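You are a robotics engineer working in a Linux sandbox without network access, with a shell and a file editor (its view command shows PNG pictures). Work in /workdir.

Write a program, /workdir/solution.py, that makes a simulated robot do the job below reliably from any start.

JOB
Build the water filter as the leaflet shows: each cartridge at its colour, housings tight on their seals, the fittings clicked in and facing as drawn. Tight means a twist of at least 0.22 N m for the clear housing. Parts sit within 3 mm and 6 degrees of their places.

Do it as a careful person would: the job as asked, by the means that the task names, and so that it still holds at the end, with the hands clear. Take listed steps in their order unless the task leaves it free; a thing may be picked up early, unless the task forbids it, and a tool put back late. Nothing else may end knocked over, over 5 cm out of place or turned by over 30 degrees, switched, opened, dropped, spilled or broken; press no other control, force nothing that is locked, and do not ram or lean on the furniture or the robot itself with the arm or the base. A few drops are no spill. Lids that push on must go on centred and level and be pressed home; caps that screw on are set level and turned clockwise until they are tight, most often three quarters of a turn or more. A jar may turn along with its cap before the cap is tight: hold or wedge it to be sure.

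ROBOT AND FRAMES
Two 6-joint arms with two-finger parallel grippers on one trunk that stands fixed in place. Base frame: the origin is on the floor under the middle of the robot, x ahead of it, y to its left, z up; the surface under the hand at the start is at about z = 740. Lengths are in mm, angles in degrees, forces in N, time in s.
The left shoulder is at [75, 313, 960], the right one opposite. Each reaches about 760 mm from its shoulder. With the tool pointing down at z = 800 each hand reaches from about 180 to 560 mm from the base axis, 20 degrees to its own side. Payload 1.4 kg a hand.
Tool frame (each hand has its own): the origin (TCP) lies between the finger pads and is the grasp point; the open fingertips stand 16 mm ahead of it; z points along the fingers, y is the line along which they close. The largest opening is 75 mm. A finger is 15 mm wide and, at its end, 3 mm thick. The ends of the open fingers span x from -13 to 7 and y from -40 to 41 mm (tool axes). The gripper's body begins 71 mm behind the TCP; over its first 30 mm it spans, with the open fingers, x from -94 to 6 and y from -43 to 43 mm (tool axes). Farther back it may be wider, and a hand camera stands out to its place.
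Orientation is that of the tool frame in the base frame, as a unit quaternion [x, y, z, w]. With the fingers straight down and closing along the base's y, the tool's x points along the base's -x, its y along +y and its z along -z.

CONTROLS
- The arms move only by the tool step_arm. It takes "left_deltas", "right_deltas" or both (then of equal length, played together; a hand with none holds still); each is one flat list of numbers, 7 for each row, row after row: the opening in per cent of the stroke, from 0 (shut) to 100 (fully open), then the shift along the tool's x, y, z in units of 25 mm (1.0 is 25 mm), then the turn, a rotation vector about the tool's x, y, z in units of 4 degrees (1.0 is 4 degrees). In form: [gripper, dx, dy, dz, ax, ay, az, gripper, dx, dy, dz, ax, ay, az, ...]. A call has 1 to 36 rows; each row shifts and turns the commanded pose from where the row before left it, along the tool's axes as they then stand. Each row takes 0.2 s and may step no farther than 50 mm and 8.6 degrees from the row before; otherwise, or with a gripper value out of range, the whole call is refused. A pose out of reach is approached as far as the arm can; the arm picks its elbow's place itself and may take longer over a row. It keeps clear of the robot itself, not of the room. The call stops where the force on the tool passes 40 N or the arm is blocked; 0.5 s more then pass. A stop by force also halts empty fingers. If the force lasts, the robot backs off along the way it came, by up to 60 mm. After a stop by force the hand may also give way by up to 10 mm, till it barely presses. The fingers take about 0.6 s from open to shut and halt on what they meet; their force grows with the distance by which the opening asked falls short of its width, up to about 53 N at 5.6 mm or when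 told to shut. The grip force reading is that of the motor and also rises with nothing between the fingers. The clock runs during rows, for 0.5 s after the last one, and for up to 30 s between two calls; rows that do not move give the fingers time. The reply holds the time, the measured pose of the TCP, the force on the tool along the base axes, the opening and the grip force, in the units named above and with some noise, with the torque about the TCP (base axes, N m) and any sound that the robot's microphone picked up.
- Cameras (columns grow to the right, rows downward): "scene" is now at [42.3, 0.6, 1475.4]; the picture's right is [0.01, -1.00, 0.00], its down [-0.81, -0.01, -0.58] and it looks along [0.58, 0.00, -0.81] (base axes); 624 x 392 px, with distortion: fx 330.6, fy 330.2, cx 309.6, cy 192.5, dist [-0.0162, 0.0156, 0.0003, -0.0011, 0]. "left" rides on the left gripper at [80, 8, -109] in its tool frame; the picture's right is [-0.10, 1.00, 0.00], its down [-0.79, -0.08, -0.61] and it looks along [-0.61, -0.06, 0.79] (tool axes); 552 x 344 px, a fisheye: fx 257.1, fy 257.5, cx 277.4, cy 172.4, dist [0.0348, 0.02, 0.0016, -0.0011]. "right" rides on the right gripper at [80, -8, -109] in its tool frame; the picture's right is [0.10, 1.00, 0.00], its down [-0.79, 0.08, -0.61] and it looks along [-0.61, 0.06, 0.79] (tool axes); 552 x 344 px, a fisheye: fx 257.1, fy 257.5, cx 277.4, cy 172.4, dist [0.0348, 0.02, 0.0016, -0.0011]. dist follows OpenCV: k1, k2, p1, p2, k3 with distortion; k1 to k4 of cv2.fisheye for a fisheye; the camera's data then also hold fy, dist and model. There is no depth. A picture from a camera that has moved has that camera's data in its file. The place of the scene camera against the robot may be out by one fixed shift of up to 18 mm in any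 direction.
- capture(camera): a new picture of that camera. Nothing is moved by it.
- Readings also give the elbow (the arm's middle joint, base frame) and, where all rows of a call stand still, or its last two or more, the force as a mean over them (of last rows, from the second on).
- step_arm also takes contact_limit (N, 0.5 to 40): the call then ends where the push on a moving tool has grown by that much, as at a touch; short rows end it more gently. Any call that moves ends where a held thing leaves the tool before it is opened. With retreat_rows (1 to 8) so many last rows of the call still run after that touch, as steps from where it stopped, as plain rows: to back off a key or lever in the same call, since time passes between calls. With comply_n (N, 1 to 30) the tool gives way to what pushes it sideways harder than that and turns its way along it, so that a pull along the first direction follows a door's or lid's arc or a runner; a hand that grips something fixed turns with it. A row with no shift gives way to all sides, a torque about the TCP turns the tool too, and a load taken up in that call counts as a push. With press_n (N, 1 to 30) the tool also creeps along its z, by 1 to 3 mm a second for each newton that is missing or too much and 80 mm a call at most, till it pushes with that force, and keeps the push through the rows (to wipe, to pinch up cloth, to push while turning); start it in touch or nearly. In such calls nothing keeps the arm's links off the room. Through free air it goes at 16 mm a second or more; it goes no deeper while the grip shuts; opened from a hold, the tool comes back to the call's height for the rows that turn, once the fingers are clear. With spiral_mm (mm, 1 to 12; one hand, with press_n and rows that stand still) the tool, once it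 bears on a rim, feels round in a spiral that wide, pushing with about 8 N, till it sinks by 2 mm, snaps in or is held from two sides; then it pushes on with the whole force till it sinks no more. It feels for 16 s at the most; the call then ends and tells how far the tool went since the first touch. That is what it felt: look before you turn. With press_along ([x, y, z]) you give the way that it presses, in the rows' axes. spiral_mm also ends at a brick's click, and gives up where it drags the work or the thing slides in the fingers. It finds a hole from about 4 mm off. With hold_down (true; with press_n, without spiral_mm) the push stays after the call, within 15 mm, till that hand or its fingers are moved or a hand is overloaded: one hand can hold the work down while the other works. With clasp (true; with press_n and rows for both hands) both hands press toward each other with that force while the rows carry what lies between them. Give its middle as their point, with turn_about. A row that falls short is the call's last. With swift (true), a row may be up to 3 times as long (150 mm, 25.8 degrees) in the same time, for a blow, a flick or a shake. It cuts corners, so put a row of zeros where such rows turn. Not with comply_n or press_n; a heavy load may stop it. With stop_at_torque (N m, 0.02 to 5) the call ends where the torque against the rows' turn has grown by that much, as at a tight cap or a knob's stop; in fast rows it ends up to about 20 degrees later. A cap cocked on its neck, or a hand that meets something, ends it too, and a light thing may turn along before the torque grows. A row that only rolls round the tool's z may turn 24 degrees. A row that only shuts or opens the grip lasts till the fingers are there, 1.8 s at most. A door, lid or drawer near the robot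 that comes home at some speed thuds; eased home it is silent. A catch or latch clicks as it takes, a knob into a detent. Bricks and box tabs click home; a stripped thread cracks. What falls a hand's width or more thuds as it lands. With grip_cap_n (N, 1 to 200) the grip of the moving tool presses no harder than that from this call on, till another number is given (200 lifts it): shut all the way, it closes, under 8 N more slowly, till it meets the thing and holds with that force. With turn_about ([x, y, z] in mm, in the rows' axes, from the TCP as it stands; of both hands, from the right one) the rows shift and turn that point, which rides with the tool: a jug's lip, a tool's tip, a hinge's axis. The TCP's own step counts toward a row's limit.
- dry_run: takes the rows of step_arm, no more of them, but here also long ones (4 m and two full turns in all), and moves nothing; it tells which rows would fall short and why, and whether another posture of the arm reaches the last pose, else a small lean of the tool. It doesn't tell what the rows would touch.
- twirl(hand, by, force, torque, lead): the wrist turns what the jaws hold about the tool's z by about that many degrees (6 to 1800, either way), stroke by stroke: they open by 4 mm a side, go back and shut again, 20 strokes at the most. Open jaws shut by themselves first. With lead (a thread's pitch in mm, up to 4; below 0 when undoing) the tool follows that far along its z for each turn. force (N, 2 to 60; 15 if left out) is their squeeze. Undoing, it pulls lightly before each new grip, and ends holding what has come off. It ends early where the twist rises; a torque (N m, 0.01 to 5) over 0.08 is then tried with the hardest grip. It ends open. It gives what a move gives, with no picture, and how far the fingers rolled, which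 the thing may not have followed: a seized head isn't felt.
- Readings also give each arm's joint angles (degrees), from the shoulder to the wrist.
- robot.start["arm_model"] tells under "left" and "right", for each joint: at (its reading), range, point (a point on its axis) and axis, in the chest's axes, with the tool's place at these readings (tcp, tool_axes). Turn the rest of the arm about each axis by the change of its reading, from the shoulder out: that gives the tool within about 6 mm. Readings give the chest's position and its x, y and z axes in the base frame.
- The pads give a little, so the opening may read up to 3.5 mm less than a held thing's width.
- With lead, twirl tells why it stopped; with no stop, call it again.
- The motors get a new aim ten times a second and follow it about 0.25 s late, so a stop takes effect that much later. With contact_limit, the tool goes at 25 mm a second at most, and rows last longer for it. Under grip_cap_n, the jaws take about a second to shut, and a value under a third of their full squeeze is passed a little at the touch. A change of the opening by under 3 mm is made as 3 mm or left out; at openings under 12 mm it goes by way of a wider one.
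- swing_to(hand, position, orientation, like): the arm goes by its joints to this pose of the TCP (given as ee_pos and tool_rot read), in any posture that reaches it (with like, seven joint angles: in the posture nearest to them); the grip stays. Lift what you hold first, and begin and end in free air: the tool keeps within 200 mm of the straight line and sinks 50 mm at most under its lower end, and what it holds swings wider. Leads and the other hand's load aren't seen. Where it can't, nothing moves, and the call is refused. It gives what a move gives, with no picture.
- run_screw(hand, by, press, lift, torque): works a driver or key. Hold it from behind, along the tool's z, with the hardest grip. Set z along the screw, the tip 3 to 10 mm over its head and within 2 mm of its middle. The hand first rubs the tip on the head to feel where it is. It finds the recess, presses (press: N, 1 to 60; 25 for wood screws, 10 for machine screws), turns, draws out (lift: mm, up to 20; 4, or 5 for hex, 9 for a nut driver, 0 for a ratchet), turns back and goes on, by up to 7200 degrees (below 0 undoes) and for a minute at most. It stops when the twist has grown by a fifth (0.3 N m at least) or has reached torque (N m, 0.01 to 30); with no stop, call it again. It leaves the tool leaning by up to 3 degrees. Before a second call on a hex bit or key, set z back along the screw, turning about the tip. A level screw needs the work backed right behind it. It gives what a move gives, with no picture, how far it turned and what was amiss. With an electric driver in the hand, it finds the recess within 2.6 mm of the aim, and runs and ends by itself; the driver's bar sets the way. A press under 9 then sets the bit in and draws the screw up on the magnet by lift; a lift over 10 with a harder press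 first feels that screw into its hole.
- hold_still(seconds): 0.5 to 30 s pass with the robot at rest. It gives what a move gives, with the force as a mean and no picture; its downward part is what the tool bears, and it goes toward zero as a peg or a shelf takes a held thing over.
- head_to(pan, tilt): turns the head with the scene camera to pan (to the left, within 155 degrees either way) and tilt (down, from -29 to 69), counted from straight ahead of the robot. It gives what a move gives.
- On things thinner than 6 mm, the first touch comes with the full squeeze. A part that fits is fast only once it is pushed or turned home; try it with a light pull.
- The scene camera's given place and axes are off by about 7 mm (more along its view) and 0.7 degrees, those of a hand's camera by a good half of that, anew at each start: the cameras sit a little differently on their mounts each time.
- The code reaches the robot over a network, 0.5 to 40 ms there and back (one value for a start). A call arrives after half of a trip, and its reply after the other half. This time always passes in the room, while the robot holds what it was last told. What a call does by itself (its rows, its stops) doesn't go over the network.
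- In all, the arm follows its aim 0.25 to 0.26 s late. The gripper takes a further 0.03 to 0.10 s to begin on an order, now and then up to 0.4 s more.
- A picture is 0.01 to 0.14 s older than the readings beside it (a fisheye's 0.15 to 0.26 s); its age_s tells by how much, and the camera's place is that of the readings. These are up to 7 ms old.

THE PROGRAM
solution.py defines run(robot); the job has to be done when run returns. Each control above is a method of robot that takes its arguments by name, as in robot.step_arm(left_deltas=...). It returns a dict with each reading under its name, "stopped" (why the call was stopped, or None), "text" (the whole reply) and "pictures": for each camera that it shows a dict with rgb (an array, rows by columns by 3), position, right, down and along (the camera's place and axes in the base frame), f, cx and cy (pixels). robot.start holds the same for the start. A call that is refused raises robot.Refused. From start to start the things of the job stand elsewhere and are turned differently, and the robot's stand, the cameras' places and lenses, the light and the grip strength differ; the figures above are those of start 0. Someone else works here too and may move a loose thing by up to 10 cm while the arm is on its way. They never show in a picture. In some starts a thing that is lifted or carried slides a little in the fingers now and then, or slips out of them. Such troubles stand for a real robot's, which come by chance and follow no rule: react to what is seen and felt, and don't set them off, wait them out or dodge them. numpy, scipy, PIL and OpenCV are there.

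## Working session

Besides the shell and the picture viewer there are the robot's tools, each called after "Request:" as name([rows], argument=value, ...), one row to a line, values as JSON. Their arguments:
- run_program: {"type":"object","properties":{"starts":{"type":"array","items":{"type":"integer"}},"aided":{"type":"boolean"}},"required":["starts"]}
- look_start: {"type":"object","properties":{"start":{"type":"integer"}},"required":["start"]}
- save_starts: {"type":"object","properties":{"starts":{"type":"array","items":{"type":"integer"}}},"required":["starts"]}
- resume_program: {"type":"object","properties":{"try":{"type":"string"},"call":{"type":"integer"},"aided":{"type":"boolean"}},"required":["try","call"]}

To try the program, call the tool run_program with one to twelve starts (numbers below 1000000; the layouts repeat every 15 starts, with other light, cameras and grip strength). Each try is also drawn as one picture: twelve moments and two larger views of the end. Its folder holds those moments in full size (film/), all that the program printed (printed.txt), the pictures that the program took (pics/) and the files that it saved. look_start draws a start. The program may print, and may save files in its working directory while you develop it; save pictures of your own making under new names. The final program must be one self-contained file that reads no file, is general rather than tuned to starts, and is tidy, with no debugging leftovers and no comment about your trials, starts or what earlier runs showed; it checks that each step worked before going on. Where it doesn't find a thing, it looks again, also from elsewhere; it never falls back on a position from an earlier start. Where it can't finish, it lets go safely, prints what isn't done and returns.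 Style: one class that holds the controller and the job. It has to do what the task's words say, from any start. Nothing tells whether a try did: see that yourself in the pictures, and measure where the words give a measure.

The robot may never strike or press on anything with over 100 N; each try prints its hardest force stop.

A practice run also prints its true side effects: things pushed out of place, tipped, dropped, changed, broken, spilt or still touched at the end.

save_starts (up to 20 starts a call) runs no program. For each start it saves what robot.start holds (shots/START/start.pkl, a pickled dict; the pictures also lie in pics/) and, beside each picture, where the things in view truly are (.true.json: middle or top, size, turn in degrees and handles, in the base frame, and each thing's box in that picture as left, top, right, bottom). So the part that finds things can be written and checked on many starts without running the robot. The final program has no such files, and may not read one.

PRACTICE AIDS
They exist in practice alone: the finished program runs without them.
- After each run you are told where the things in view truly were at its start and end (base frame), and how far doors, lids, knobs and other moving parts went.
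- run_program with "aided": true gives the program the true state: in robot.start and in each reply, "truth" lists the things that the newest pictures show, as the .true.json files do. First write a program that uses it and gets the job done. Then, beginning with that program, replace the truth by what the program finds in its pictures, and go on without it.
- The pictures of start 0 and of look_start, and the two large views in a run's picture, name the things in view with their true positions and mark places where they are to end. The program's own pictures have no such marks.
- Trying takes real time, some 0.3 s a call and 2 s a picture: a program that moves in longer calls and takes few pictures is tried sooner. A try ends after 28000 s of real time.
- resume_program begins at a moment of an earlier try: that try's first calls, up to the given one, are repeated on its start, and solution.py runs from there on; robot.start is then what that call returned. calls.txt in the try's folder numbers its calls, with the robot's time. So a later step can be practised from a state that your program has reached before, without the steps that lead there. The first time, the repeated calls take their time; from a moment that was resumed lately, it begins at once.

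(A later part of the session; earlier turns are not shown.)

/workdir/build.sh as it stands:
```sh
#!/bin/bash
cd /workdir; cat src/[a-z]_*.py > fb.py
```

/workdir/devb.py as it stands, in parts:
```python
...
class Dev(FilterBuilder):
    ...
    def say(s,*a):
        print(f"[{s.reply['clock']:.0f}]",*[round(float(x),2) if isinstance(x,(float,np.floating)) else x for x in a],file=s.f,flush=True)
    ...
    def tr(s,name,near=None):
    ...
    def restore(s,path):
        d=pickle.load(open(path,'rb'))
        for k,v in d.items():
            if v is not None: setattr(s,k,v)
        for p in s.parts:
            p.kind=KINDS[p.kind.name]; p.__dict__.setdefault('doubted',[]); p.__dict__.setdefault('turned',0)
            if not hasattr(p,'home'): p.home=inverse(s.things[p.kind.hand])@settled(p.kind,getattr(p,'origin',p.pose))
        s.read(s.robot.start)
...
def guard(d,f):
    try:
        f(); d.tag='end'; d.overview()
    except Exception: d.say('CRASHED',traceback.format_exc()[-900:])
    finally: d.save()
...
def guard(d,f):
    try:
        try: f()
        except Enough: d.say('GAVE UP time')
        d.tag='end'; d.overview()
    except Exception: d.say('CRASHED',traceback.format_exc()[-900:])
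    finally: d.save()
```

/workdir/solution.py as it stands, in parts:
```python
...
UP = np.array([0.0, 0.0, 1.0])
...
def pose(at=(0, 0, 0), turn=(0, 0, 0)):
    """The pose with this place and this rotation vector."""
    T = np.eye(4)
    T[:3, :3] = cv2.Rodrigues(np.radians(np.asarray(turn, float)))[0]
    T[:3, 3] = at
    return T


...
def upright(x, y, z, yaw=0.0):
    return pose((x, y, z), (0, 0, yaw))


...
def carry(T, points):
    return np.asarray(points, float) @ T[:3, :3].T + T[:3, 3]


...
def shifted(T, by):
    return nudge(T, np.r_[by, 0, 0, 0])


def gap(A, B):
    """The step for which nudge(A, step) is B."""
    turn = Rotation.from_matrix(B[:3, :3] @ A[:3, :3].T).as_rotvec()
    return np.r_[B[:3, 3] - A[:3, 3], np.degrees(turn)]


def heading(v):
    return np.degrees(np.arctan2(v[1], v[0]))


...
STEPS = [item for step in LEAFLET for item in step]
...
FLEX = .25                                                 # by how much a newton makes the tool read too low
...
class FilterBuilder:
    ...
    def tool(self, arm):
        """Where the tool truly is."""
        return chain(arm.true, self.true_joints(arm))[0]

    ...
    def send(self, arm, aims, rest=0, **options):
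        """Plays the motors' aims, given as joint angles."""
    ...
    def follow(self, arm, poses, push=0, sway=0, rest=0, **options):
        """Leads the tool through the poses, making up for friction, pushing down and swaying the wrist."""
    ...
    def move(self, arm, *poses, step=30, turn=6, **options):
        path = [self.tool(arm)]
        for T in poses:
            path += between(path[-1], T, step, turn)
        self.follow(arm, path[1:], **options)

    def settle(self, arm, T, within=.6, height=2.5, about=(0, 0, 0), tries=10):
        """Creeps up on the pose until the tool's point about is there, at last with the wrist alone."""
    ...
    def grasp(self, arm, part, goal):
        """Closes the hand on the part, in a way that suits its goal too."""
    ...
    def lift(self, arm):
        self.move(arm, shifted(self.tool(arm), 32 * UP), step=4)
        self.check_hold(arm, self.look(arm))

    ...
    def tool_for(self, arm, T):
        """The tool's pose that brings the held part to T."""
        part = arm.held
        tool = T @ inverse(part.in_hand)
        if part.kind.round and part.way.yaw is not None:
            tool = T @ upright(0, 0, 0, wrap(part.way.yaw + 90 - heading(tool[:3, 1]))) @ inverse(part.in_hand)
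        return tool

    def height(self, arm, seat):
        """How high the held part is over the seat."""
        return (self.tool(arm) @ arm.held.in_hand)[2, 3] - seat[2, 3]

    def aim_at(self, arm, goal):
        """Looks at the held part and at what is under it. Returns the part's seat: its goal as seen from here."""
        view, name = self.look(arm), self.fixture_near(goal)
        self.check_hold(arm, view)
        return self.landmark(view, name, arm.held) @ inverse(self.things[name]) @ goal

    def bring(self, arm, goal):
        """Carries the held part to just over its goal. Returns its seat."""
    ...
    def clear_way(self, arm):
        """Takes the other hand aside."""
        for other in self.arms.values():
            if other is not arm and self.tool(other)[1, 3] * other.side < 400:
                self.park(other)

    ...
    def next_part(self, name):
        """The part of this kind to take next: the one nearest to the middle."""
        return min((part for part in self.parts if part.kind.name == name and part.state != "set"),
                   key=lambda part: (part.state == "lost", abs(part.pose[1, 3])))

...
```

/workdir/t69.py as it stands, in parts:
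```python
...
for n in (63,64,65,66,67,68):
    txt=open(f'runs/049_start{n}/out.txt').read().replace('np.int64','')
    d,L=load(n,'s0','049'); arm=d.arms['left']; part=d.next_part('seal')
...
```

```bash
cd /workdir; cat lg.sh; cat t73.py; cat tmp/batch2.py; cat devb.py; ls runs | tail -30
```

```text
#!/bin/bash
# condensed log of a try
sed -e 's/np\.float64//g; s/np\.int64//g; s/array//g; s/  */ /g' runs/$1/out.txt | grep -E "${2:-FELL|TROUBLE|found|plan|PUT DOWN|GAVE UP|CRASHED|DONE|Error}" | cut -c1-${3:-150}
import re,glob,collections,sys
st=collections.defaultdict(list)
for f in sorted(sum((glob.glob(f'runs/{r}_start*/out.txt') for r in sys.argv[1:]),[])):
    hops=0;slid=0
    for l in open(f):
        if '] over (' in l: hops+=1
        if '] slid' in l: slid+=1
        m=re.search(r'DONE (\S+)',l)
        if m:
            if m[1]!='seal': st[m[1]].append((hops,slid,f.split('/')[1]))
            hops=slid=0
for k,v in st.items(): print(k,collections.Counter(h for h,_,_ in v).most_common(),[x for x in v if x[0]>2])
import sys; sys.path.insert(0,'/workdir')
from devb import *
def run(robot):
    d=Dev(robot); guard(d,d.build)
import importlib, copy, time, traceback
from dbg import *
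class Dev(FilterBuilder):
    def __init__(s,robot):
        s.log=[]; s.f=open('out.txt','w'); s.truth=robot.start.get('truth'); s.tag=''; s.shots=[]; s.t0=time.time()
        super().__init__(Counted(robot))
    def say(s,*a):
        print(f"[{s.reply['clock']:.0f}]",*[round(float(x),2) if isinstance(x,(float,np.floating)) else x for x in a],file=s.f,flush=True)
    def picture(s,camera):
        r=s.robot.capture(camera=camera); p=r['pictures'][camera]
        if r.get('truth'): s.truth=r['truth']
        s.log.append(dict(tag=s.tag,cam=camera,pic=p,truth=r.get('truth'),arms={h:dict(joints=a.joints.copy(),way=a.way.copy(),width=a.width,errors=a.errors.copy()) for h,a in s.arms.items()}))
        return p
    def show(s,view,items,name='',sc=2):
        cv2.imwrite(f'v{len(s.log)-1:03d}_{name}.png',paint(view,items,sc))
    def save(s):
        pickle.dump(dict(log=s.log,start=s.robot.start),open('log.pkl','wb'))
    def tr(s,name,near=None):
        "true pose relative to the true base"
        name={'orange cartridge':'mineral','black cartridge':'carbon','white cartridge':'sediment'}.get(name,name)
        T=s.reply.get('truth') or s.truth
        if not T: return ''
        b=[t for t in T if t['name']=='filter base']; 
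        if b: s.tb=b[0]
        B=truthpose(s.tb); c=[t for t in T if name in t['name'] and 'board' not in t['name']]
        return [(carry(inverse(B),t['centre']).round(1).tolist(),t['tilt'],round(wrap(t['yaw']-s.tb['yaw']))) for t in c if np.abs(carry(inverse(B),t['centre'])[0])<215]
    def F(s,a): return np.array(s.reply.get(a.name+'_mean force',s.reply[a.name+'_wrist_force']))
    def sound(s): return [l for l in s.reply['text'].splitlines() if 'sound' in l.lower() or 'heard' in l.lower() or 'click' in l.lower()]
    def part(s,name,key=None): return min([p for p in s.parts if name in p.kind.name and p.state=='loose'],key=key or (lambda p:0))
    def checkpoint(s,name):
        pickle.dump(dict(arms=s.arms,surveyed=s.surveyed,things=s.things,parts=s.parts,sightings=s.sightings,tb=getattr(s,'tb',None),extra=getattr(s,'extra',None)),open(f'ck_{name}.pkl','wb'))
        s.say('CHECKPOINT',name,'calls',s.robot.n)
    def restore(s,path):
        d=pickle.load(open(path,'rb'))
        for k,v in d.items():
            if v is not None: setattr(s,k,v)
        for p in s.parts:
            p.kind=KINDS[p.kind.name]; p.__dict__.setdefault('doubted',[]); p.__dict__.setdefault('turned',0)
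            if not hasattr(p,'home'): p.home=inverse(s.things[p.kind.hand])@settled(p.kind,getattr(p,'origin',p.pose))
        s.read(s.robot.start)
    def rel(s,name):
        "true (bottom-ish) place relative to the base: nearest to the base"
        return s.tr(name)
class Counted:
    def __init__(s,robot,n=0): s._r=robot; s.n=n; s.start=robot.start; s.Refused=robot.Refused; s.times={}; s.clock=robot.start['clock']
    def __getattr__(s,k):
        f=getattr(s._r,k)
        def g(**kw):
            s.n+=1; t=time.time(); c0=s.clock
            r=f(**kw); s.clock=r.get('clock',c0)
            e=s.times.setdefault(k,[0,0,0]); e[0]+=1; e[1]+=time.time()-t; e[2]+=s.clock-c0
            return r
        return g
def _send(s,arm,aims,rest=0,**o):
    j0=arm.joints.copy(); a0=arm.aim.copy()
    try: FilterBuilder.send(s,arm,aims,rest,**o)
    finally: s.moves.append(dict(hand=arm.name,j0=j0,a0=a0,aims=np.array(aims),j1=arm.joints.copy(),a1=arm.aim.copy(),rest=rest,held=arm.held.kind.name if arm.held else None,tag=s.tag,F=s.reply[arm.name+'_wrist_force'],M=s.reply[arm.name+'_wrist_torque']))
Dev.send=_send; Dev.moves=[]
def _save(s): s.say('TIMES',{k:np.round(v).tolist() for k,v in s.robot.times.items()},'wall',time.time()-s.t0,'cpu',time.process_time()); pickle.dump(dict(log=s.log,start=s.robot.start,moves=s.moves),open('log.pkl','wb'))
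Dev.save=_save
Dev.M=lambda s,a: np.array(s.reply[a.name+'_wrist_torque'])

def _inhand(s,arm,name):
    name={'orange cartridge':'mineral','black cartridge':'carbon','white cartridge':'sediment'}.get(name,name)
    T=s.tool(arm); c=[t for t in (s.reply.get('truth') or []) if name in t['name'] and 'board' not in t['name']]
    if not c: return None
    if not hasattr(s,'frame'):
        tt=s.robot.start['truth']; P=[];Q=[]
        for k,nm in (('base','filter base'),('left','cartridge board'),('right','housing board')):
            for t in tt:
                if t['name']==nm: P.append(t['centre'][:2]); Q.append(s.things[k][:2,3])
        s.frame=np.eye(4)
        if len(P)>1:
            P,Q=np.array(P),np.array(Q); a=complex(*[0,0])+np.sum(((Q-Q.mean(0))@[1,1j])*np.conj((P-P.mean(0))@[1,1j]))
            s.frame=upright(*Q.mean(0),0,np.degrees(np.angle(a)))@upright(*-P.mean(0),0)
    t=min(c,key=lambda t:np.linalg.norm(t['centre']-T[:3,3])); return carry(inverse(T)@s.frame,t['centre']).round(1),t['tilt']
Dev.inhand=_inhand

Dev.screw=True
def _read(s,reply):
    FilterBuilder.read(s,reply)
    if reply.get('heard'): s.say('HEARD',reply['heard'])
    T=reply.get('truth')
    if not T: return
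    known=s.__dict__.setdefault('known',[])
    held=[a for a in s.arms.values() if a.held]
    for a in held:
        if a.width>a.held.kind.width+6: continue
        r=s.inhand(a,a.held.kind.name)
        if r is None: continue
        p=getattr(a.held,'was',None)
        if p is None or np.linalg.norm(p[0]-r[0])>8:
            if p is not None: s.say('SLID',a.held.kind.name,r[0]-p[0],r[1],'tool',s.tool(a)[:3,3].round(),a.width)
            a.held.was=r
    for t in T:
        c=np.array(t['centre']); same=[k for k in known if k['name']==t['name']]
        if same:
            k=min(same,key=lambda k:np.linalg.norm(k['centre']-c)); d=np.linalg.norm(k['centre']-c)
            if d<6: continue
            near=any(np.linalg.norm(c-s.tool(a)[:3,3])<90 for a in held)
            if not near and len(same)>=(3 if t['name'] in('red seal','clear housing') else 1): s.say('MOVED?',t['name'],k['centre'],c,t['tilt'],t['yaw'])
        known.append(dict(name=t['name'],centre=c))
Dev.read=_read
def _withdraw(s,arm):
    FilterBuilder.withdraw(s,arm)
Dev.withdraw=_withdraw
def _survey(s):
    FilterBuilder.survey(s)
    if s.parts: s.say('TRUTH',[(t['name'][-9:],np.round(t['centre']).astype(int).tolist(),t['tilt'],t['yaw']) for t in (s.truth or [])])
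Dev.survey=_survey
def _install(s,part,place):
    s.tag=f"step{[i for i,(n,p) in enumerate(STEPS) if n==part.kind.name and np.allclose(p,place[:3,3])][0]}"
    FilterBuilder.install(s,part,place)
Dev.install=_install
def _resume(s,first,last=13):
    todo=list(STEPS)[first:last]; k=first
    try:
        for name,place in todo:
            s.heard=''; s.persist(s.install,s.next_part(name),pose(place)); k+=1; s.checkpoint(f's{k}')
    except Trouble as why: s.say('GAVE UP',k,why)
    s.persist(s.finish)
Dev.resume=_resume
def guard(d,f):
    try:
        f(); d.tag='end'; d.overview()
    except Exception: d.say('CRASHED',traceback.format_exc()[-900:])
    finally: d.save()
def _drop(s,part,h,across=0,tip=0,inward=0):
    arm=s.arms[part.kind.hand]; goal=s.things['base']@pose([p for n,p in STEPS if n==part.kind.name][0])
    s.clear_way(arm); s.grasp(arm,part,goal); s.lift(arm)
    if h>0: s.move(arm,s.highest(arm,s.tool(arm),s.tool(arm)[2,3]+h))
    if inward: s.travel(arm,shifted(s.tool(arm),(-.3*inward,-arm.side*inward,0)))
    if tip: s.move(arm,nudge(s.tool(arm),np.r_[0,0,0,tip*unit(s.tool(arm)[:3,2]*(1,1,0))]),rest=1)
    part.pose=s.tool(arm)@part.in_hand; arm.opening=min(75,arm.width+8 if part.kind.name!='seal' else 62); arm.held=None; part.state='lost'
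    T=s.highest(arm,s.tool(arm),s.tool(arm)[2,3]+60)
    s.move(arm,shifted(T,(-.3*across,-arm.side*across,0)),step=20,rest=6)
    s.say('DROPPED',part.kind.name,h,across,part.pose[:3,3].round())
Dev.drop=_drop

def _tell(s,name):
    name={'orange cartridge':'mineral','black cartridge':'carbon','white cartridge':'sediment'}.get(name,name)
    return [(np.round(t['centre']).astype(int).tolist(),t['tilt'],t['yaw']) for t in (s.reply.get('truth') or s.truth or []) if name in t['name'] and 'board' not in t['name']]
Dev.tell=_tell
def _put_down(s,arm,T):
    kind=arm.held.kind
    FilterBuilder.put_down(s,arm,T); s.say('PUT DOWN',kind.name,carry(T,middle(kind)).round(),round(tilt(T)),s.tell(kind.name))
Dev.put_down=_put_down
def _trial(s,k,drop=None):
    name,place=STEPS[k]; s.heard=''; part=s.next_part(name); s.tag=f'drop{k}'
    try:
        if drop:
            s.persist(s.drop,part,*drop)
            for arm in s.arms.values(): s.withdraw(arm)
            s.overview(); s.say('FELL',name,s.tell(name)); s.checkpoint(f'f{k}')
        s.persist(s.install,part,pose(place))
    except Trouble as why:
        s.say('GAVE UP',k,why); s.persist(s.finish)
    s.checkpoint(f's{k+1}')
Dev.trial=_trial
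class Enough(BaseException): pass
def slot():
    import os
    for i in range(100):
        try: os.mkdir(f'/workdir/tmp/slot/{i}'); return i
        except FileExistsError: pass
Dev.cap=1e9
_send0=Dev.send
def _send1(s,*a,**k):
    if s.reply['clock']>s.cap: raise Enough()
    return _send0(s,*a,**k)
Dev.send=_send1
def guard(d,f):
    try:
        try: f()
        except Enough: d.say('GAVE UP time')
        d.tag='end'; d.overview()
    except Exception: d.say('CRASHED',traceback.format_exc()[-900:])
    finally: d.save()
051_start106
051_start107
051_start108
051_start109
051_start110
051_start111
052_start112
052_start113
052_start114
052_start115
052_start116
052_start117
052_start118
052_start119
052_start120
052_start121
052_start122
052_start123
053_start113
053_start117
053_start77
053_start78
053_start79
053_start80
053_start81
053_start82
053_start83
053_start84
053_start85
053_start86
```

```bash
cd /workdir; sed -n 1,200p src/m_class.py
```

```text
class Trouble(Exception):
    """A step did not work."""


class Stopped(Trouble):
    """The robot ended a move early."""


class Unreachable(Trouble):
    """An arm cannot get where it would have to."""


class FilterBuilder:
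    def __init__(self, robot):
        self.robot = robot
        self.arms = {hand: make_arm(robot.start, hand) for hand in ("left", "right")}
        self.sightings = []
        self.things = {name: upright(480, y, TABLE, -90) for name, y in (("base", 0), ("left", 340), ("right", -340))}
        self.surveyed = {}
        self.parts = []
        self.heard = ""
        self.read(robot.start)

    # ------------------------------------------------------------ moving

    def read(self, reply):
        self.reply = reply
        self.heard += reply.get("heard") or ""
        for arm in self.arms.values():
            joints = np.array(reply[arm.name + "_joint angles"])[JOINTS]
            T, J = jacobian(arm, joints)
            finer = np.linalg.solve(J[:3] @ J[:3].T + 12 * np.eye(3), reply[arm.name + "_ee_pos"] - T[:3, 3])
            joints = joints + J[:3].T @ finer
            arm.way = np.where(np.abs(joints - arm.joints) > .15, np.sign(joints - arm.joints), arm.way)
            arm.joints, arm.width = joints, reply[arm.name + "_width"]

    def true_joints(self, arm):
        return arm.joints + misreading(arm.errors, weight_torques(arm, arm.joints), arm.way)

    def tool(self, arm):
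        """Where the tool truly is."""
        return chain(arm.true, self.true_joints(arm))[0]

    def readings_for(self, arm, poses):
        """What the joints will read when the tool is at each of these poses."""
        joints, out = self.true_joints(arm), []
        for T in poses:
            joints, miss = solve(arm.true, T, joints)
            if miss > 3:
                raise Unreachable(f"the {arm.name} arm cannot reach {T[:3, 3].round()}")
            out.append(joints - misreading(arm.errors, weight_torques(arm, joints), arm.way))
        return out

    def send(self, arm, aims, rest=0, **options):
        """Plays the motors' aims, given as joint angles."""
        rows, last = [], chain(arm, arm.aim)[0]
        for aim in aims:
            for T in between(last, chain(arm, aim)[0], 45, 8):
                step = gap(np.eye(4), inverse(last) @ T)
                rows.append([arm.opening / .75, *step[:3] / 25, *step[3:] / 4])
                arm.aim, last = aim, T
        rows += [[arm.opening / .75, 0, 0, 0, 0, 0, 0]] * rest
        for i in range(0, len(rows), 36):
            deltas = {arm.name + "_deltas": np.ravel(rows[i:i + 36]).tolist()}
            self.read(self.robot.step_arm(**deltas, **options))
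            if self.reply["stopped"]:
                why, arm.aim = self.reply["stopped"], arm.joints
                if arm.held and "left the tool" in why:
                    arm.held.state = "lost"
                self.relax(arm)
                raise Stopped(why)
        if np.abs(arm.aim - arm.joints).max() > 16:
            self.relax(arm)
            raise Stopped(f"the {arm.name} arm does not follow")

    def relax(self, arm):
        """Puts the motors' aim where the arm is."""
        T = chain(arm, arm.joints)[0]
        with suppress(self.robot.Refused):
            reply = self.robot.swing_to(hand=arm.name, position=T[:3, 3].tolist(),
                                        orientation=Rotation.from_matrix(T[:3, :3]).as_quat().tolist())
            arm.aim = arm.joints
            self.read(reply)

    def follow(self, arm, poses, push=0, sway=0, rest=0, **options):
        """Leads the tool through the poses, making up for friction, pushing down and swaying the wrist."""
        aims, last, way = [], arm.joints, np.zeros(6)
        push -= arm.held.kind.weight if arm.held else 0
        point = arm.held.in_hand[:3, 3] if arm.held else np.zeros(3)
        for i, joints in enumerate(self.readings_for(arm, poses)):
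            joints[3:5] += sway * np.array([-np.sin(i), .7 * np.cos(i)])
            way = np.clip(way + (joints - last) / .15, -1, 1)
            aims.append(joints + FRICTION * way + pushing_lag(arm, joints, point, push))
            last = joints
        self.send(arm, aims, rest, **options)

    def move(self, arm, *poses, step=30, turn=6, **options):
        path = [self.tool(arm)]
        for T in poses:
            path += between(path[-1], T, step, turn)
        self.follow(arm, path[1:], **options)

    def settle(self, arm, T, within=.6, height=2.5, about=(0, 0, 0), tries=10):
        """Creeps up on the pose until the tool's point about is there, at last with the wrist alone."""
        for attempt in range(tries + 1):
            now, J = jacobian(arm.true, self.true_joints(arm))
            error = np.r_[carry(T, about) - carry(now, about), gap(now, T)[3:]]
            miss = np.linalg.norm(error[:2])
            if attempt == tries or (miss < within and abs(error[2]) < height and np.abs(error[3:]).max() < 1.2):
                return miss
            J = lever(carry(now, about) - now[:3, 3]) @ J
            weights = np.array([1, 1, within / height, .5, .5, .5])
            for free in ([3, 4, 5], [0, 3, 4, 5], [0, 2, 3, 4, 5], [0, 1, 2, 3, 4, 5]):
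                step = np.zeros(6)
                step[free] = np.linalg.lstsq((J * weights[:, None])[:, free], error * weights, rcond=None)[0]
                if np.linalg.norm((error - J @ step) * weights) < .8 * within:
                    break
            step, way, lag = np.clip(step, -2, 2), np.sign(step), arm.aim - arm.joints
            onward = np.clip(lag * way, .7 * FRICTION, FRICTION + 1.5) * way
            self.send(arm, [np.where(np.abs(step) > .03, arm.joints + step + onward, arm.joints + .5 * lag)], rest=1)

    def grip(self, arm, opening, force=200):
        arm.opening = float(np.clip(opening, 0, 75))
        self.send(arm, [], rest=2, grip_cap_n=force)

    # ------------------------------------------------------------ keeping clear

    def solids(self, but=None):
        """The parts that stand about, as upright cylinders (x, y, z0, z1, r)."""
        return [solid for part in self.parts if part is not but and part.state in ("loose", "set")
                for solid in stand(part.pose, part.kind.solids)]

    def clearance(self, points, but=None):
        """The least distance of these points from the side walls, the table and all that is on it."""
        least = min(points[:, 2].min() - TABLE, HALF_ROOM - np.abs(points[:, 1] - self.things["base"][1, 3]).max())
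        for name, size in SIZES.items():
            outside = np.abs(carry(inverse(self.things[name]), points)) - size
            least = min(least, (np.linalg.norm(np.maximum(outside, 0), axis=1) + np.minimum(outside.max(1), 0)).min())
        holders = [solid for part in self.parts if part.home is not None
                   for solid in stand(self.things[part.kind.hand] @ part.home, part.kind.holder)]
        for x, y, z0, z1, r in self.solids(but) + holders + stand(self.things["base"], BASE_SOLIDS):
            a, b = np.hypot(points[:, 0] - x, points[:, 1] - y) - r, np.maximum(points[:, 2] - z1, z0 - points[:, 2])
            least = min(least, (np.hypot(np.maximum(a, 0), np.maximum(b, 0)) + np.minimum(np.maximum(a, b), 0)).min())
        return least

    def ground(self, point):
        """The fixture under this point (None for the bare table) and the height of its top."""
        for name, size in SIZES.items():
            if np.all(np.abs(carry(inverse(self.things[name]), point))[:2] < size[:2]):
                return name, TABLE + size[2]
        return None, TABLE

    def reaches(self, arm, poses, bent=36, slack=4):
        """Whether the arm takes all these poses with its elbow so far bent and that much slack in every joint."""
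        joints = np.array([0, 35, 80, 20, 90, 0.0])
        for T in poses:
            joints, miss = solve(arm.true, T, joints)
            if miss > .5 or joints[2] < bent or np.abs(joints[:, None] - arm.limits).min() < slack:
                return False
            if meets_trunk(arm, joints):
                return False
        return True

    def highest(self, arm, T, level, **margins):
        """T raised to the level, or as near to it as the arm reaches."""
        for z in np.arange(level, T[2, 3], -15):
            if self.reaches(arm, [shifted(T, (z - T[2, 3]) * UP)], **margins):
                return shifted(T, (z - T[2, 3]) * UP)
        return T

    def travel(self, arm, goal):
        """Goes up, across and down to the goal, as low as is clear with what the hand holds."""
        self.relax(arm)
        here, points = self.tool(arm), gripper_points(max(arm.width, arm.opening))
        if arm.held:
            points = np.r_[points, carry(arm.held.in_hand, bulk(arm.held.kind))]
        best, to_hub = (4, None), [((320, 260 * arm.side, 0) - T[:3, 3]) * (1, 1, 0) for T in (here, goal)]
        for rise, detour in sorted(product(range(0, 260, 20), (0, 70, 140, 300)), key=sum):
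            level = max(here[2, 3], goal[2, 3]) + rise
            lane = [self.highest(arm, shifted(T, min(detour, np.linalg.norm(way)) * unit(way)), level)
                    for T, way in zip((here, goal), to_hub)]
            if not self.reaches(arm, between(*lane, 150, 30)[:-1] + (lane if detour else [])):
                continue
            route = [self.highest(arm, here, level), *lane, self.highest(arm, goal, level)]
            room = min(self.clearance(carry(T, points)) for a, b in zip(route, route[1:]) for T in between(a, b, 20))
            if room > best[0]:
                best = room, route
            if room > 20:
                break
        route = best[1]
        if route is None:
            raise Unreachable(f"the {arm.name} arm has no clear way to {goal[:3, 3].round()}")
        if route[0][2, 3] - here[2, 3] > 10:
            self.move(arm, route[0])
        self.move(arm, *route[1:])
        if route[-1][2, 3] - goal[2, 3] > 1:
            self.move(arm, goal, step=20)

    def park(self, arm):
```

```bash
cd /workdir; grep -l "DONE elbow" runs/*/out.txt | wc -l; python t73.py 04? 05? 2>/dev/null; for r in 053_start78; do awk '/plan elbow/{p=1} p{print} /DONE elbow/{p=0}' runs/$r/out.txt | sed -e 's/np\.float64//g; s/np\.int64//g; s/array//g; s/  */ /g' | cut -c1-170; done; grep CHECKPOINT runs/053_start78/out.txt
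```

```text
49
housing [(1, 148), (2, 1), (64, 1), (3, 1)] [(64, 1, '046_start41'), (3, 0, '053_start82')]
orange [(1, 55)] []
black [(1, 53), (2, 1)] []
white [(1, 52)] []
elbow [(1, 37), (2, 6), (3, 2), (4, 1), (7, 1), (8, 1)] [(4, 0, '042_start0'), (7, 0, '042_start2'), (3, 0, '049_start53'), (3, 0, '053_start113'), (8, 0, '053_start78')]
wheel [(1, 40), (3, 3)] [(3, 1, '042_start0'), (3, 1, '042_start1'), (3, 1, '042_start10')]
gauge [(1, 44), (2, 3)] []
spout [(1, 38), (2, 6), (6, 1), (3, 1)] [(6, 0, '042_start6'), (3, 0, '047_start45')]
[1056] plan elbow lean 30.05 -17.03 False
[1062] landmark left 0.96 62 [-1.1 -0.28 0.7 -0.09 -0.13 0.06]
[1062] locate elbow 0.59 [ 0.3 -0.04 -0.63 -0.01 -0.06 0.65] 0.35
[1069] gripped 0.12 [-0.43 0.31 -0.71 -0.21 0.25 -0. ] 33.8 58.6
[1073] in hand 0.52 65 [ 1.64 -0.42 -1.51 0.07 -0.77 0.15] 33.8
[1080] in hand 0.56 64 [ 0.01 0.09 -0.16 -0.01 0.18 0.09] 33.8
[1082] in hand 0.59 63 [-0.25 0.01 0.09 -0.02 0.25 0.08] 33.8
[1082] landmark base 0.74 82 [ 1.26 -0.13 0.25 -0.08 0.1 -0.07]
[1084] over (0, 0) 0.17 2.16 [([-168.1, 28.5, 71.0], 0, -1)]
[1087] sink 0 10.21 [1.22 0.24] [-1.7 0.3 3.8] [([-168.3, 30.4, 67.0], 0, -1)]
[1088] sink 2 10.27 [0.91 0.9 ] [-0.18 0.19 0.31] [([-168.2, 29.5, 67.0], 0, -1)]
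[1090] sink 4 8.77 [0.56 1.54] [ 1.41 -0.45 0.77] [([-169.2, 29.4, 65.0], 0, -1)]
[1092] in hand 0.58 63 [-0.05 0.09 0.01 0.02 0.13 0.14] 33.8
[1092] landmark base 0.65 72 [ 2.65 1.41 0.37 -0.03 0.08 0.23]
[1096] over (1, 0) 0.06 4.24 [([-168.3, 30.4, 74.0], 0, -1)]
[1099] sink 0 10.06 [-0.55 -0.36] [-0.5 0.4 3.7] [([-168.3, 30.4, 67.0], 0, -1)]
[1100] sink 2 10.71 [-1.45 -1.6 ] [-0.22 -0.19 2.14] [([-169.2, 29.4, 67.0], 0, -1)]
[1101] sink 4 8.84 [-1.98 -1.56] [ 0.98 -0.48 0.87] [([-169.2, 29.4, 65.0], 0, -1)]
[1104] in hand 0.62 64 [-0.11 -0.14 0.06 -0.19 0.05 0.06] 33.8
[1104] landmark base 0.65 75 [ 1.05 -0.94 0.01 -0.03 0.08 -0.1 ]
[1109] over (-1, 0) 0.46 2.07 [([-168.0, 27.5, 72.0], 0, -1)]
[1112] sink 0 11.09 [ 2.38 -0.29] [-1.2 0.8 2.8] [([-167.2, 29.5, 68.0], 1, -1)]
[1114] sink 2 11.51 [2.35 0.67] [0.19 0.65 1.32] [([-168.2, 29.5, 68.0], 1, -1)]
[1115] sink 4 11.63 [1.91 0.42] [0.73 0.28 3.17] [([-168.2, 29.5, 68.0], 1, -1)]
[1118] in hand 0.6 63 [ 0.11 0.07 0.01 -0.02 -0.15 0.08] 33.8
[1118] landmark base 0.66 71 [2.26 1.57 0.04 0.03 0.15 0.18]
[1128] over (0, 1) 0.37 3.68 [([-174.1, 27.9, 73.0], 1, -1)]
[1130] sink 0 13.12 [1.41 0.1 ] [-0.9 -0.4 2.6] [([-173.4, 31.0, 70.0], 0, -1)]
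[1131] sink 2 13.72 [1.27 0.24] [-0.44 -0.3 1.48] [([-173.4, 31.0, 70.0], 0, -1)]
[1132] sink 4 13.94 [ 0.97 -0.03] [ 0.61 -0.21 4.28] [([-173.4, 31.0, 70.0], 0, -1)]
[1135] in hand 0.58 64 [-0.26 -0.24 0.22 -0.31 -0.1 0.02] 33.8
[1135] landmark base 0.7 73 [ 2.13 -1.13 1.08 -0.02 -0.13 0.05]
[1137] over (0, -1) 0.22 2.62 [([-165.2, 29.7, 73.0], 0, -1)]
[1141] sink 0 12.0 [ 2.97 -0.71] [0. 1.3 3.3] [([-164.5, 32.8, 70.0], 1, -1)]
[1142] sink 2 12.79 [ 3.19 -0.02] [-0.17 -0.22 1.89] [([-164.5, 32.8, 70.0], 1, -1)]
[1143] sink 4 12.89 [3.13 0.17] [-1.34 0.52 3.31] [([-164.5, 32.8, 70.0], 1, -1)]
[1146] in hand 0.6 63 [ 0.19 0.21 -0.11 0.2 -0. 0.08] 33.8
[1146] landmark base 0.68 69 [ 2.65 1.41 -0.13 0.11 0.06 0.2 ]
[1151] over (2, 0) 0.41 3.16 [([-170.5, 33.3, 72.0], 1, -1)]
[1154] sink 0 12.89 [ 2.92 -1.33] [-1. 0.4 4.2] [([-168.9, 37.4, 70.0], 1, -1)]
[1156] sink 2 13.74 [ 2.92 -1.4 ] [-0.53 -0.09 1.74] [([-168.9, 37.4, 70.0], 1, -1)]
[1157] sink 4 13.87 [ 2.83 -1.43] [-0.88 0.52 3.09] [([-168.9, 37.4, 70.0], 1, -1)]
[1159] in hand 0.59 62 [-0.25 0.01 0.1 0.03 -0.02 0.07] 33.8
[1159] landmark base 0.72 60 [ 2.07 -1.46 1.16 -0.14 -0.07 0.01]
[1167] over (-2, 0) 0.47 4.0 [([-166.9, 26.6, 75.0], 1, -1)]
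[1170] sink 0 10.92 [ 3.07 -0.95] [0.1 0.5 1.8] [([-167.2, 29.5, 69.0], 1, -1)]
[1172] sink 2 11.71 [ 2.88 -0.79] [-0.38 0.2 0.64] [([-167.2, 29.5, 69.0], 1, -1)]
[1173] sink 4 11.49 [ 2.4 -0.73] [ 1.15 -0.01 1.85] [([-168.2, 29.5, 68.0], 1, -1)]
[1175] in hand 0.62 62 [ 0.25 0.01 -0.08 -0.09 -0.07 0.06] 33.8
[1175] landmark base 0.64 70 [ 0.69 -1.38 0.17 -0.02 0.1 -0.08]
[1178] over (1, 1) 0.43 4.77 [([-169.4, 31.4, 74.0], 0, -1)]
[1184] sink 0 0.37 [-0.17 -0.76] [-1.1 0.6 5.7] [([-168.3, 30.4, 57.0], 1, -2)]
[1185] seated 0.37 [ 0.11 -0.22 3.12] [([-168.3, 30.4, 57.0], 1, -2)]
[1186] push 8 [-0.77 0.23 -1.01 0.06 0.19 0. ] [ 0.95 -0.46 7.04] [([-168.3, 30.4, 57.0], 1, -2)] 
[1187] push 12 [-1.6 0.14 -1.43 0.13 0.35 -0.04] [-0.46 -0.06 9.2 ] [([-169.3, 30.4, 57.0], 1, -2)] 
[1188] push 16 [-2.37 0.98 -2.35 0.2 0.62 0.03] [ 0.1 -0.17 12.99] [([-169.3, 30.4, 57.0], 1, -2)] 
[1190] HEARD snap
[1190] push 20 [-3.83 0.78 -4.33 0.17 0.87 -0.06] [-0.53 0.48 15.63] [([-168.3, 30.4, 56.0], 0, -2)] snap
[1194] landmark base 0.66 92 [ 1.78 -0.33 -0.4 0.03 0. 0.07]
[1194] stands 0.57 80 [-0.09 0.28 0.39 0.39 -0.14 2.94]
[1194] DONE elbow [([-168.3, 30.4, 56.0], 0, -2)] snap
[88] CHECKPOINT s0 calls 81
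[155] CHECKPOINT s1 calls 119
[206] CHECKPOINT s2 calls 157
[254] CHECKPOINT s3 calls 193
[302] CHECKPOINT s4 calls 233
[347] CHECKPOINT s5 calls 273
[389] CHECKPOINT s6 calls 310
[600] CHECKPOINT s7 calls 436
[799] CHECKPOINT s8 calls 549
[996] CHECKPOINT s9 calls 662
[1047] CHECKPOINT s10 calls 711
[1194] CHECKPOINT s11 calls 849
[1248] CHECKPOINT s12 calls 896
[1302] CHECKPOINT s13 calls 945
```

```bash
cd /workdir; cp solution.py tmp/final053.py; ls runs/053_start78 | head -20; cat dbg.py | head -20; cat > tmp/elb.py <<'EOF'
import sys; sys.path.insert(0,'/workdir')
from devb import *
def sinkv(self, arm, line, depth, pushes, sway):
    for down in (*np.arange(6, depth, 4), depth + 2):
        self.move(arm, shifted(line, -down * UP), step=1.3, rest=1)
        if self.tool(arm)[2, 3] > line[2, 3] - down + 3.5:
            break
    for push in (0, *pushes):
        if push:
            if sway and push > 2: self.follow(arm, [self.tool(arm)] * 7, push=push, sway=sway, rest=1)
            else: self.follow(arm, [self.tool(arm)], push=push, rest=2)
        short = depth - (line[2, 3] - self.tool(arm)[2, 3]) + FLEX * push
        self.say("  sink", push, short, gap(line, self.tool(arm))[:2], self.tr(arm.held.kind.name))
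        if short < 3:
            return push
    return None
def exp(d):
    self=d; name,place=STEPS[10]; part=d.next_part(name); arm=d.arms['left']; goal=d.things['base']@pose(place)
    d.clear_way(arm); d.grasp(arm,part,goal); d.lift(arm)
    kind, seat = arm.held.kind, self.bring(arm, goal)
    axes = upright(0, 0, 0, heading(self.tool(arm)[:3, 2]))
    for hop in [(0,0),(.5,0),(-.5,0),(0,.5),(0,-.5),(1,0),(-1,0),(0,1),(0,-1)]:
      for v,(pushes,sway) in enumerate((((2,4,7,10),0),((2,4,7,10),.55),((2,4,6,6),1.0))):
        line = self.tool_for(arm, shifted(seat, carry(axes, (*np.multiply(hop, kind.hop), kind.entry + 3))))
        self.move(arm, line, step=4)
        miss = self.settle(arm, line, .25 * kind.hop, 2, arm.held.in_hand[:3, 3])
        self.say("over", hop, miss, self.height(arm, seat) - kind.entry, self.tr(kind.name))
        r=sinkv(self,arm,line,min(kind.entry, 14) + 3,pushes,sway)
        self.say('RESULT',hop,v,r,self.tr(kind.name))
        if 'snap' in self.heard: return
        self.send(arm, [arm.joints])
        self.move(arm, shifted(self.tool(arm), (kind.entry + 7 - self.height(arm, seat)) * UP), step=3)
        seat = self.aim_at(arm, goal)
def run(robot):
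    d=Dev(robot); d.restore('/workdir/runs/053_start78/ck_s10.pkl'); guard(d,lambda:exp(d))
EOF
./build.sh; cp tmp/elb.py solution.py
```

```text
calls.txt
ck_s0.pkl
ck_s1.pkl
ck_s10.pkl
ck_s11.pkl
ck_s12.pkl
ck_s13.pkl
ck_s2.pkl
ck_s3.pkl
ck_s4.pkl
ck_s5.pkl
ck_s6.pkl
ck_s7.pkl
ck_s8.pkl
ck_s9.pkl
film
film.png
log.pkl
out.txt
pics
import fb, numpy as np, cv2, pickle
from fb import *
np.set_printoptions(suppress=True,linewidth=220,precision=2)
def paint(view,items,sc=2,gain=1.2,reach=2,box=None):
    im=cv2.resize(np.clip(view.lens['rgb'][...,::-1]*float(gain),0,255).astype(np.uint8),None,fx=sc,fy=sc,interpolation=cv2.INTER_CUBIC).copy()
    hid=cv2.resize(view.hidden.astype(np.uint8),None,fx=sc,fy=sc,interpolation=cv2.INTER_NEAREST)
    cs,_=cv2.findContours(hid,cv2.RETR_LIST,cv2.CHAIN_APPROX_NONE); cv2.drawContours(im,cs,-1,(90,90,0),1)
    allp=[]
    for model,T in items:
        m=measure(view,model,T,reach)
        for q,o,off,w in zip(m.pixels,m.out,m.offset,m.weight):
            a=tuple((((q+.5)*sc-.5)*16).round().astype(int).tolist()); b=tuple((((q+o*off+.5)*sc-.5)*16).round().astype(int).tolist())
            if w>.3: cv2.line(im,a,b,(255,0,255),1,cv2.LINE_AA,4)
            cv2.circle(im,a,14,(0,255,0) if w>.3 else (0,0,255),-1,cv2.LINE_AA,4); allp.append(q)
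    if box and allp:
        c=(np.min(allp,0)+np.max(allp,0))/2*sc
        im=cv2.getRectSubPix(im,(box,box),(float(round(c[0])),float(round(c[1]))))
    return im[::-1,::-1] if view.lens['model']=='fisheye' else im
def truthpose(t,dz=0): return upright(*t['centre'][:2],t['foot_top_z'][0]+dz,t['yaw'])
def grid(ims,cols):
```

Request:
resume_program(try="053_start78", call=711, aided=true)

```text
start 78: the program ran to its end; ended at 1542 s after 413 calls; force stops 0; side effects: wf inlet is still touched; picture: runs/054_start78/film.png
truly, at the start (base frame, mm): filter base middle [476.0, 0.0, 770.0], turned -95.0 degrees; red seal middle [352.0, 439.0, 762.0], turned -93.0 degrees; sediment cartridge middle [532.0, 346.0, 802.0], turned -93.0 degrees; red seal middle [348.0, 355.0, 762.0], turned -93.0 degrees; carbon cartridge middle [528.0, 262.0, 802.0], turned -93.0 degrees; red seal middle [344.0, 271.0, 762.0], turned -93.0 degrees; mineral cartridge middle [536.0, 430.0, 802.0], turned -93.0 degrees; clear housing middle [514.0, -261.0, 819.0], turned -94.0 degrees; clear housing middle [509.0, -344.0, 819.0], turned -94.0 degrees; clear housing middle [504.0, -428.0, 819.0], turned -94.0 degrees; inlet elbow middle [443.0, 409.0, 776.0], turned -93.0 degrees; pressure gauge middle [438.0, 300.0, 787.0], turned -93.0 degrees; swan-neck spout middle [391.0, -306.0, 827.0], turned -94.0 degrees; tap wheel middle [385.0, -407.0, 764.0], turned -94.0 degrees; housing board middle [449.0, -341.0, 754.0], turned -94.0 degrees; cartridge board middle [440.0, 350.0, 754.0], turned -93.0 degrees
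truly, at the end (base frame, mm): filter base middle [476.0, 0.0, 770.0], turned -95.0 degrees; red seal middle [483.0, 85.0, 774.0], turned -146.0 degrees; sediment cartridge middle [483.0, 85.0, 836.0], turned -126.0 degrees; red seal middle [476.0, 0.0, 774.0], turned -147.0 degrees; carbon cartridge middle [476.0, 0.0, 836.0], turned -124.0 degrees; red seal middle [469.0, -85.0, 774.0], turned -114.0 degrees; mineral cartridge middle [468.0, -85.0, 836.0], turned -151.0 degrees; clear housing middle [483.0, 85.0, 843.0], turned -32.0 degrees; clear housing middle [476.0, 0.0, 843.0], turned -13.0 degrees; clear housing middle [468.0, -84.0, 843.0], turned -58.0 degrees; inlet elbow middle [520.0, 166.0, 810.0], turned -98.0 degrees; pressure gauge middle [438.0, 300.0, 787.0], turned -93.0 degrees; swan-neck spout middle [489.0, -188.0, 848.0], turned -95.0 degrees; tap wheel middle [385.0, -407.0, 765.0], turned -94.0 degrees; cartridge board middle [440.0, 350.0, 754.0], turned -93.0 degrees; filter leaflet middle [772.0, 105.0, 873.0], turned -102.0 degrees
```

```bash
cd /workdir; cp tmp/final053.py solution.py; ./lg.sh 054_start78 "RESULT|CRASH|Error"; ./lg.sh 054_start78 "over|sink" | head -70
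```

```text
[1093] RESULT (0, 0) 0 0 [([-168.3, 30.4, 57.0], 1, -1)]
[1106] RESULT (0, 0) 1 0 [([-168.3, 30.4, 57.0], 1, -1)]
[1124] RESULT (0, 0) 2 6 [([-168.2, 29.5, 57.0], 1, -1)]
[1145] RESULT (0.5, 0) 0 10 [([-168.3, 30.4, 57.0], 1, -1)]
[1159] RESULT (0.5, 0) 1 7 [([-168.3, 30.4, 57.0], 1, -1)]
[1178] RESULT (0.5, 0) 2 6 [([-168.3, 30.4, 57.0], 1, -1)]
[1194] RESULT (-0.5, 0) 0 None [([-167.2, 29.5, 68.0], 0, -2)]
[1210] RESULT (-0.5, 0) 1 10 [([-168.2, 29.5, 57.0], 1, -1)]
[1227] RESULT (-0.5, 0) 2 6 [([-168.3, 30.4, 57.0], 1, -2)]
[1239] RESULT (0, 0.5) 0 None [([-168.2, 29.5, 67.0], 1, -2)]
[1253] RESULT (0, 0.5) 1 7 [([-168.2, 29.5, 57.0], 1, -2)]
[1270] RESULT (0, 0.5) 2 6 [([-168.3, 30.4, 57.0], 1, -1)]
[1288] RESULT (0, -0.5) 0 10 [([-168.3, 30.4, 57.0], 1, -2)]
[1304] RESULT (0, -0.5) 1 7 [([-168.3, 30.4, 57.0], 1, -2)]
[1328] RESULT (0, -0.5) 2 6 [([-168.3, 30.4, 57.0], 1, -1)]
[1346] RESULT (1, 0) 0 10 [([-168.3, 30.4, 57.0], 1, -2)]
[1367] RESULT (1, 0) 1 None [([-169.6, 34.3, 70.0], 1, -2)]
[1383] RESULT (1, 0) 2 6 [([-168.3, 30.4, 57.0], 1, -2)]
[1402] RESULT (-1, 0) 0 10 [([-169.3, 30.4, 57.0], 0, -2)]
[1416] RESULT (-1, 0) 1 0 [([-168.3, 30.4, 57.0], 0, -2)]
[1436] RESULT (-1, 0) 2 6 [([-168.3, 30.4, 57.0], 1, -2)]
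[1453] RESULT (0, 1) 0 None [([-172.4, 31.1, 70.0], 1, -2)]
[1472] RESULT (0, 1) 1 10 [([-169.3, 30.4, 57.0], 1, -2)]
[1490] RESULT (0, 1) 2 6 [([-169.3, 30.4, 57.0], 1, -3)]
[1506] RESULT (0, -1) 0 10 [([-169.3, 30.4, 57.0], 1, -3)]
[1522] RESULT (0, -1) 1 7 [([-169.3, 30.4, 57.0], 1, -3)]
[1538] RESULT (0, -1) 2 6 [([-169.3, 30.4, 57.0], 1, -3)]
[1087] over (0, 0) 0.44 1.95 [([-168.1, 28.5, 71.0], 0, -1)]
[1093] sink 0 0.32 [0.5 0.08] [([-168.3, 30.4, 57.0], 1, -1)]
[1100] over (0, 0) 0.46 3.64 [([-168.2, 29.5, 73.0], 1, -1)]
[1106] sink 0 0.49 [ 1.16 -0.08] [([-168.3, 30.4, 57.0], 1, -1)]
[1115] over (0, 0) 0.26 1.38 [([-168.2, 29.5, 71.0], 1, -1)]
[1118] sink 0 11.17 [ 0.84 -0.41] [([-168.3, 30.4, 68.0], 0, -1)]
[1119] sink 2 11.84 [ 0.81 -0.08] [([-168.3, 30.4, 68.0], 0, -1)]
[1121] sink 4 7.44 [0.14 0.55] [([-168.3, 30.4, 63.0], 1, -1)]
[1124] sink 6 1.91 [-0.27 0.98] [([-168.2, 29.5, 57.0], 1, -1)]
[1137] over (0.5, 0) 0.21 3.07 [([-168.3, 30.4, 73.0], 1, -1)]
[1140] sink 0 10.4 [-0.2 -0.36] [([-168.3, 30.4, 67.0], 1, -1)]
[1142] sink 2 10.94 [-0.23 0.17] [([-168.3, 30.4, 67.0], 1, -1)]
[1143] sink 4 9.72 [-0.92 0.21] [([-168.2, 29.5, 66.0], 1, -1)]
[1144] sink 7 4.73 [-1.24 0.42] [([-168.3, 30.4, 60.0], 1, -1)]
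[1145] sink 10 1.71 [-2.09 -0.91] [([-168.3, 30.4, 57.0], 1, -1)]
[1150] over (0.5, 0) 0.16 2.32 [([-167.3, 30.5, 72.0], 1, -1)]
[1154] sink 0 10.81 [-0.08 -0.11] [([-167.3, 30.5, 68.0], 0, -1)]
[1155] sink 2 11.46 [-0.55 -0.69] [([-168.3, 30.4, 68.0], 0, -1)]
[1157] sink 4 8.45 [-1.27 -0.17] [([-168.3, 30.4, 64.0], 1, -1)]
[1159] sink 7 1.72 [-1.47 0.26] [([-168.3, 30.4, 57.0], 1, -1)]
[1169] over (0.5, 0) 0.31 3.26 [([-169.3, 30.4, 72.0], 1, -1)]
[1173] sink 0 10.64 [0.09 0.03] [([-168.4, 31.4, 68.0], 1, -1)]
[1174] sink 2 11.46 [-0.1 0.03] [([-168.3, 30.4, 67.0], 1, -1)]
[1176] sink 4 8.04 [-1.17 -0.5 ] [([-168.3, 30.4, 64.0], 1, -1)]
[1178] sink 6 2.01 [-1.05 0.09] [([-168.3, 30.4, 57.0], 1, -1)]
[1186] over (-0.5, 0) 0.31 3.47 [([-166.1, 28.6, 73.0], 1, -2)]
[1190] sink 0 11.06 [1.45 0.03] [([-167.3, 30.5, 69.0], 0, -2)]
[1191] sink 2 11.3 [1.15 0.93] [([-167.2, 29.5, 68.0], 0, -2)]
[1192] sink 4 11.44 [0.96 1.2 ] [([-167.2, 29.5, 68.0], 0, -2)]
[1193] sink 7 11.56 [0.45 0.98] [([-167.2, 29.5, 68.0], 0, -2)]
[1194] sink 10 11.68 [-0.15 1.49] [([-167.2, 29.5, 68.0], 0, -2)]
[1199] over (-0.5, 0) 0.4 2.86 [([-167.1, 28.5, 72.0], 0, -2)]
[1203] sink 0 11.73 [ 1.39 -0.73] [([-167.3, 30.5, 69.0], 0, -2)]
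[1204] sink 2 12.67 [ 1.09 -1.57] [([-167.2, 29.5, 68.0], 0, -2)]
[1206] sink 4 12.12 [ 0.5 -0.43] [([-168.2, 29.5, 68.0], 1, -2)]
[1208] sink 7 4.37 [0.06 0.56] [([-168.2, 29.5, 59.0], 1, -1)]
[1210] sink 10 1.84 [-0.42 0.88] [([-168.2, 29.5, 57.0], 1, -1)]
[1217] over (-0.5, 0) 0.43 3.69 [([-167.1, 28.5, 73.0], 1, -2)]
[1221] sink 0 11.81 [ 1.29 -0.77] [([-167.3, 30.5, 68.0], 1, -2)]
[1222] sink 2 12.3 [ 0.99 -0.72] [([-167.3, 30.5, 68.0], 1, -2)]
[1224] sink 4 8.58 [0.73 0.51] [([-168.3, 30.4, 64.0], 1, -2)]
[1227] sink 6 2.18 [0.37 0.87] [([-168.3, 30.4, 57.0], 1, -2)]
[1231] over (0, 0.5) 0.26 2.69 [([-167.2, 29.5, 73.0], 0, -2)]
[1235] sink 0 11.37 [ 0.68 -0.5 ] [([-167.3, 30.5, 68.0], 1, -2)]
[1236] sink 2 11.92 [ 0.11 -0.88] [([-167.3, 30.5, 68.0], 1, -2)]
[1237] sink 4 11.77 [-0.81 -1.58] [([-168.2, 29.5, 68.0], 1, -2)]
[1238] sink 7 12.01 [-1.08 -1.39] [([-168.2, 29.5, 68.0], 1, -2)]
[1239] sink 10 11.86 [-1.68 -1.44] [([-168.2, 29.5, 67.0], 1, -2)]
[1244] over (0, 0.5) 0.29 4.93 [([-168.2, 29.5, 74.0], 1, -2)]
[1248] sink 0 10.97 [ 0.42 -0.91] [([-168.3, 30.4, 68.0], 0, -2)]
[1249] sink 2 10.97 [-0.26 -0.84] [([-168.3, 30.4, 67.0], 0, -2)]
[1251] sink 4 7.97 [-0.67 -0.54] [([-168.2, 29.5, 64.0], 1, -2)]
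[1253] sink 7 1.97 [-1.03 -0.39] [([-168.2, 29.5, 57.0], 1, -2)]
[1259] over (0, 0.5) 0.07 3.6 [([-167.2, 29.5, 73.0], 1, -2)]
[1262] sink 0 10.95 [ 0.56 -0.01] [([-168.3, 30.4, 68.0], 1, -2)]
[1264] sink 2 11.76 [0.34 0.5 ] [([-168.3, 30.4, 68.0], 1, -2)]
[1266] sink 4 9.51 [0.26 1.69] [([-168.3, 30.4, 65.0], 1, -2)]
[1268] sink 6 3.21 [0.1 2.63] [([-168.3, 30.4, 59.0], 1, -2)]
[1270] sink 6 1.69 [0. 2.41] [([-168.3, 30.4, 57.0], 1, -1)]
[1279] over (0, -0.5) 0.24 3.69 [([-169.2, 29.4, 72.0], 1, -2)]
[1283] sink 0 10.59 [ 0.81 -0.34] [([-168.3, 30.4, 68.0], 1, -2)]
[1284] sink 2 11.12 [ 0.24 -0.56] [([-168.3, 30.4, 67.0], 1, -2)]
[1285] sink 4 10.33 [-0.01 1.05] [([-168.3, 30.4, 66.0], 1, -2)]
[1286] sink 7 3.37 [-0.52 1.45] [([-168.3, 30.4, 59.0], 1, -2)]
[1288] sink 10 1.8 [-0.55 1.39] [([-168.3, 30.4, 57.0], 1, -2)]
[1295] over (0, -0.5) 0.15 2.61 [([-167.3, 30.5, 72.0], 1, -2)]
[1299] sink 0 11.49 [ 0.57 -0.19] [([-167.3, 30.5, 68.0], 1, -2)]
[1300] sink 2 12.36 [ 0.32 -0.25] [([-167.3, 30.5, 68.0], 1, -2)]
[1302] sink 4 9.46 [-0.04 1.25] [([-168.3, 30.4, 65.0], 1, -2)]
[1304] sink 7 2.17 [-0.41 0.56] [([-168.3, 30.4, 57.0], 1, -2)]
```

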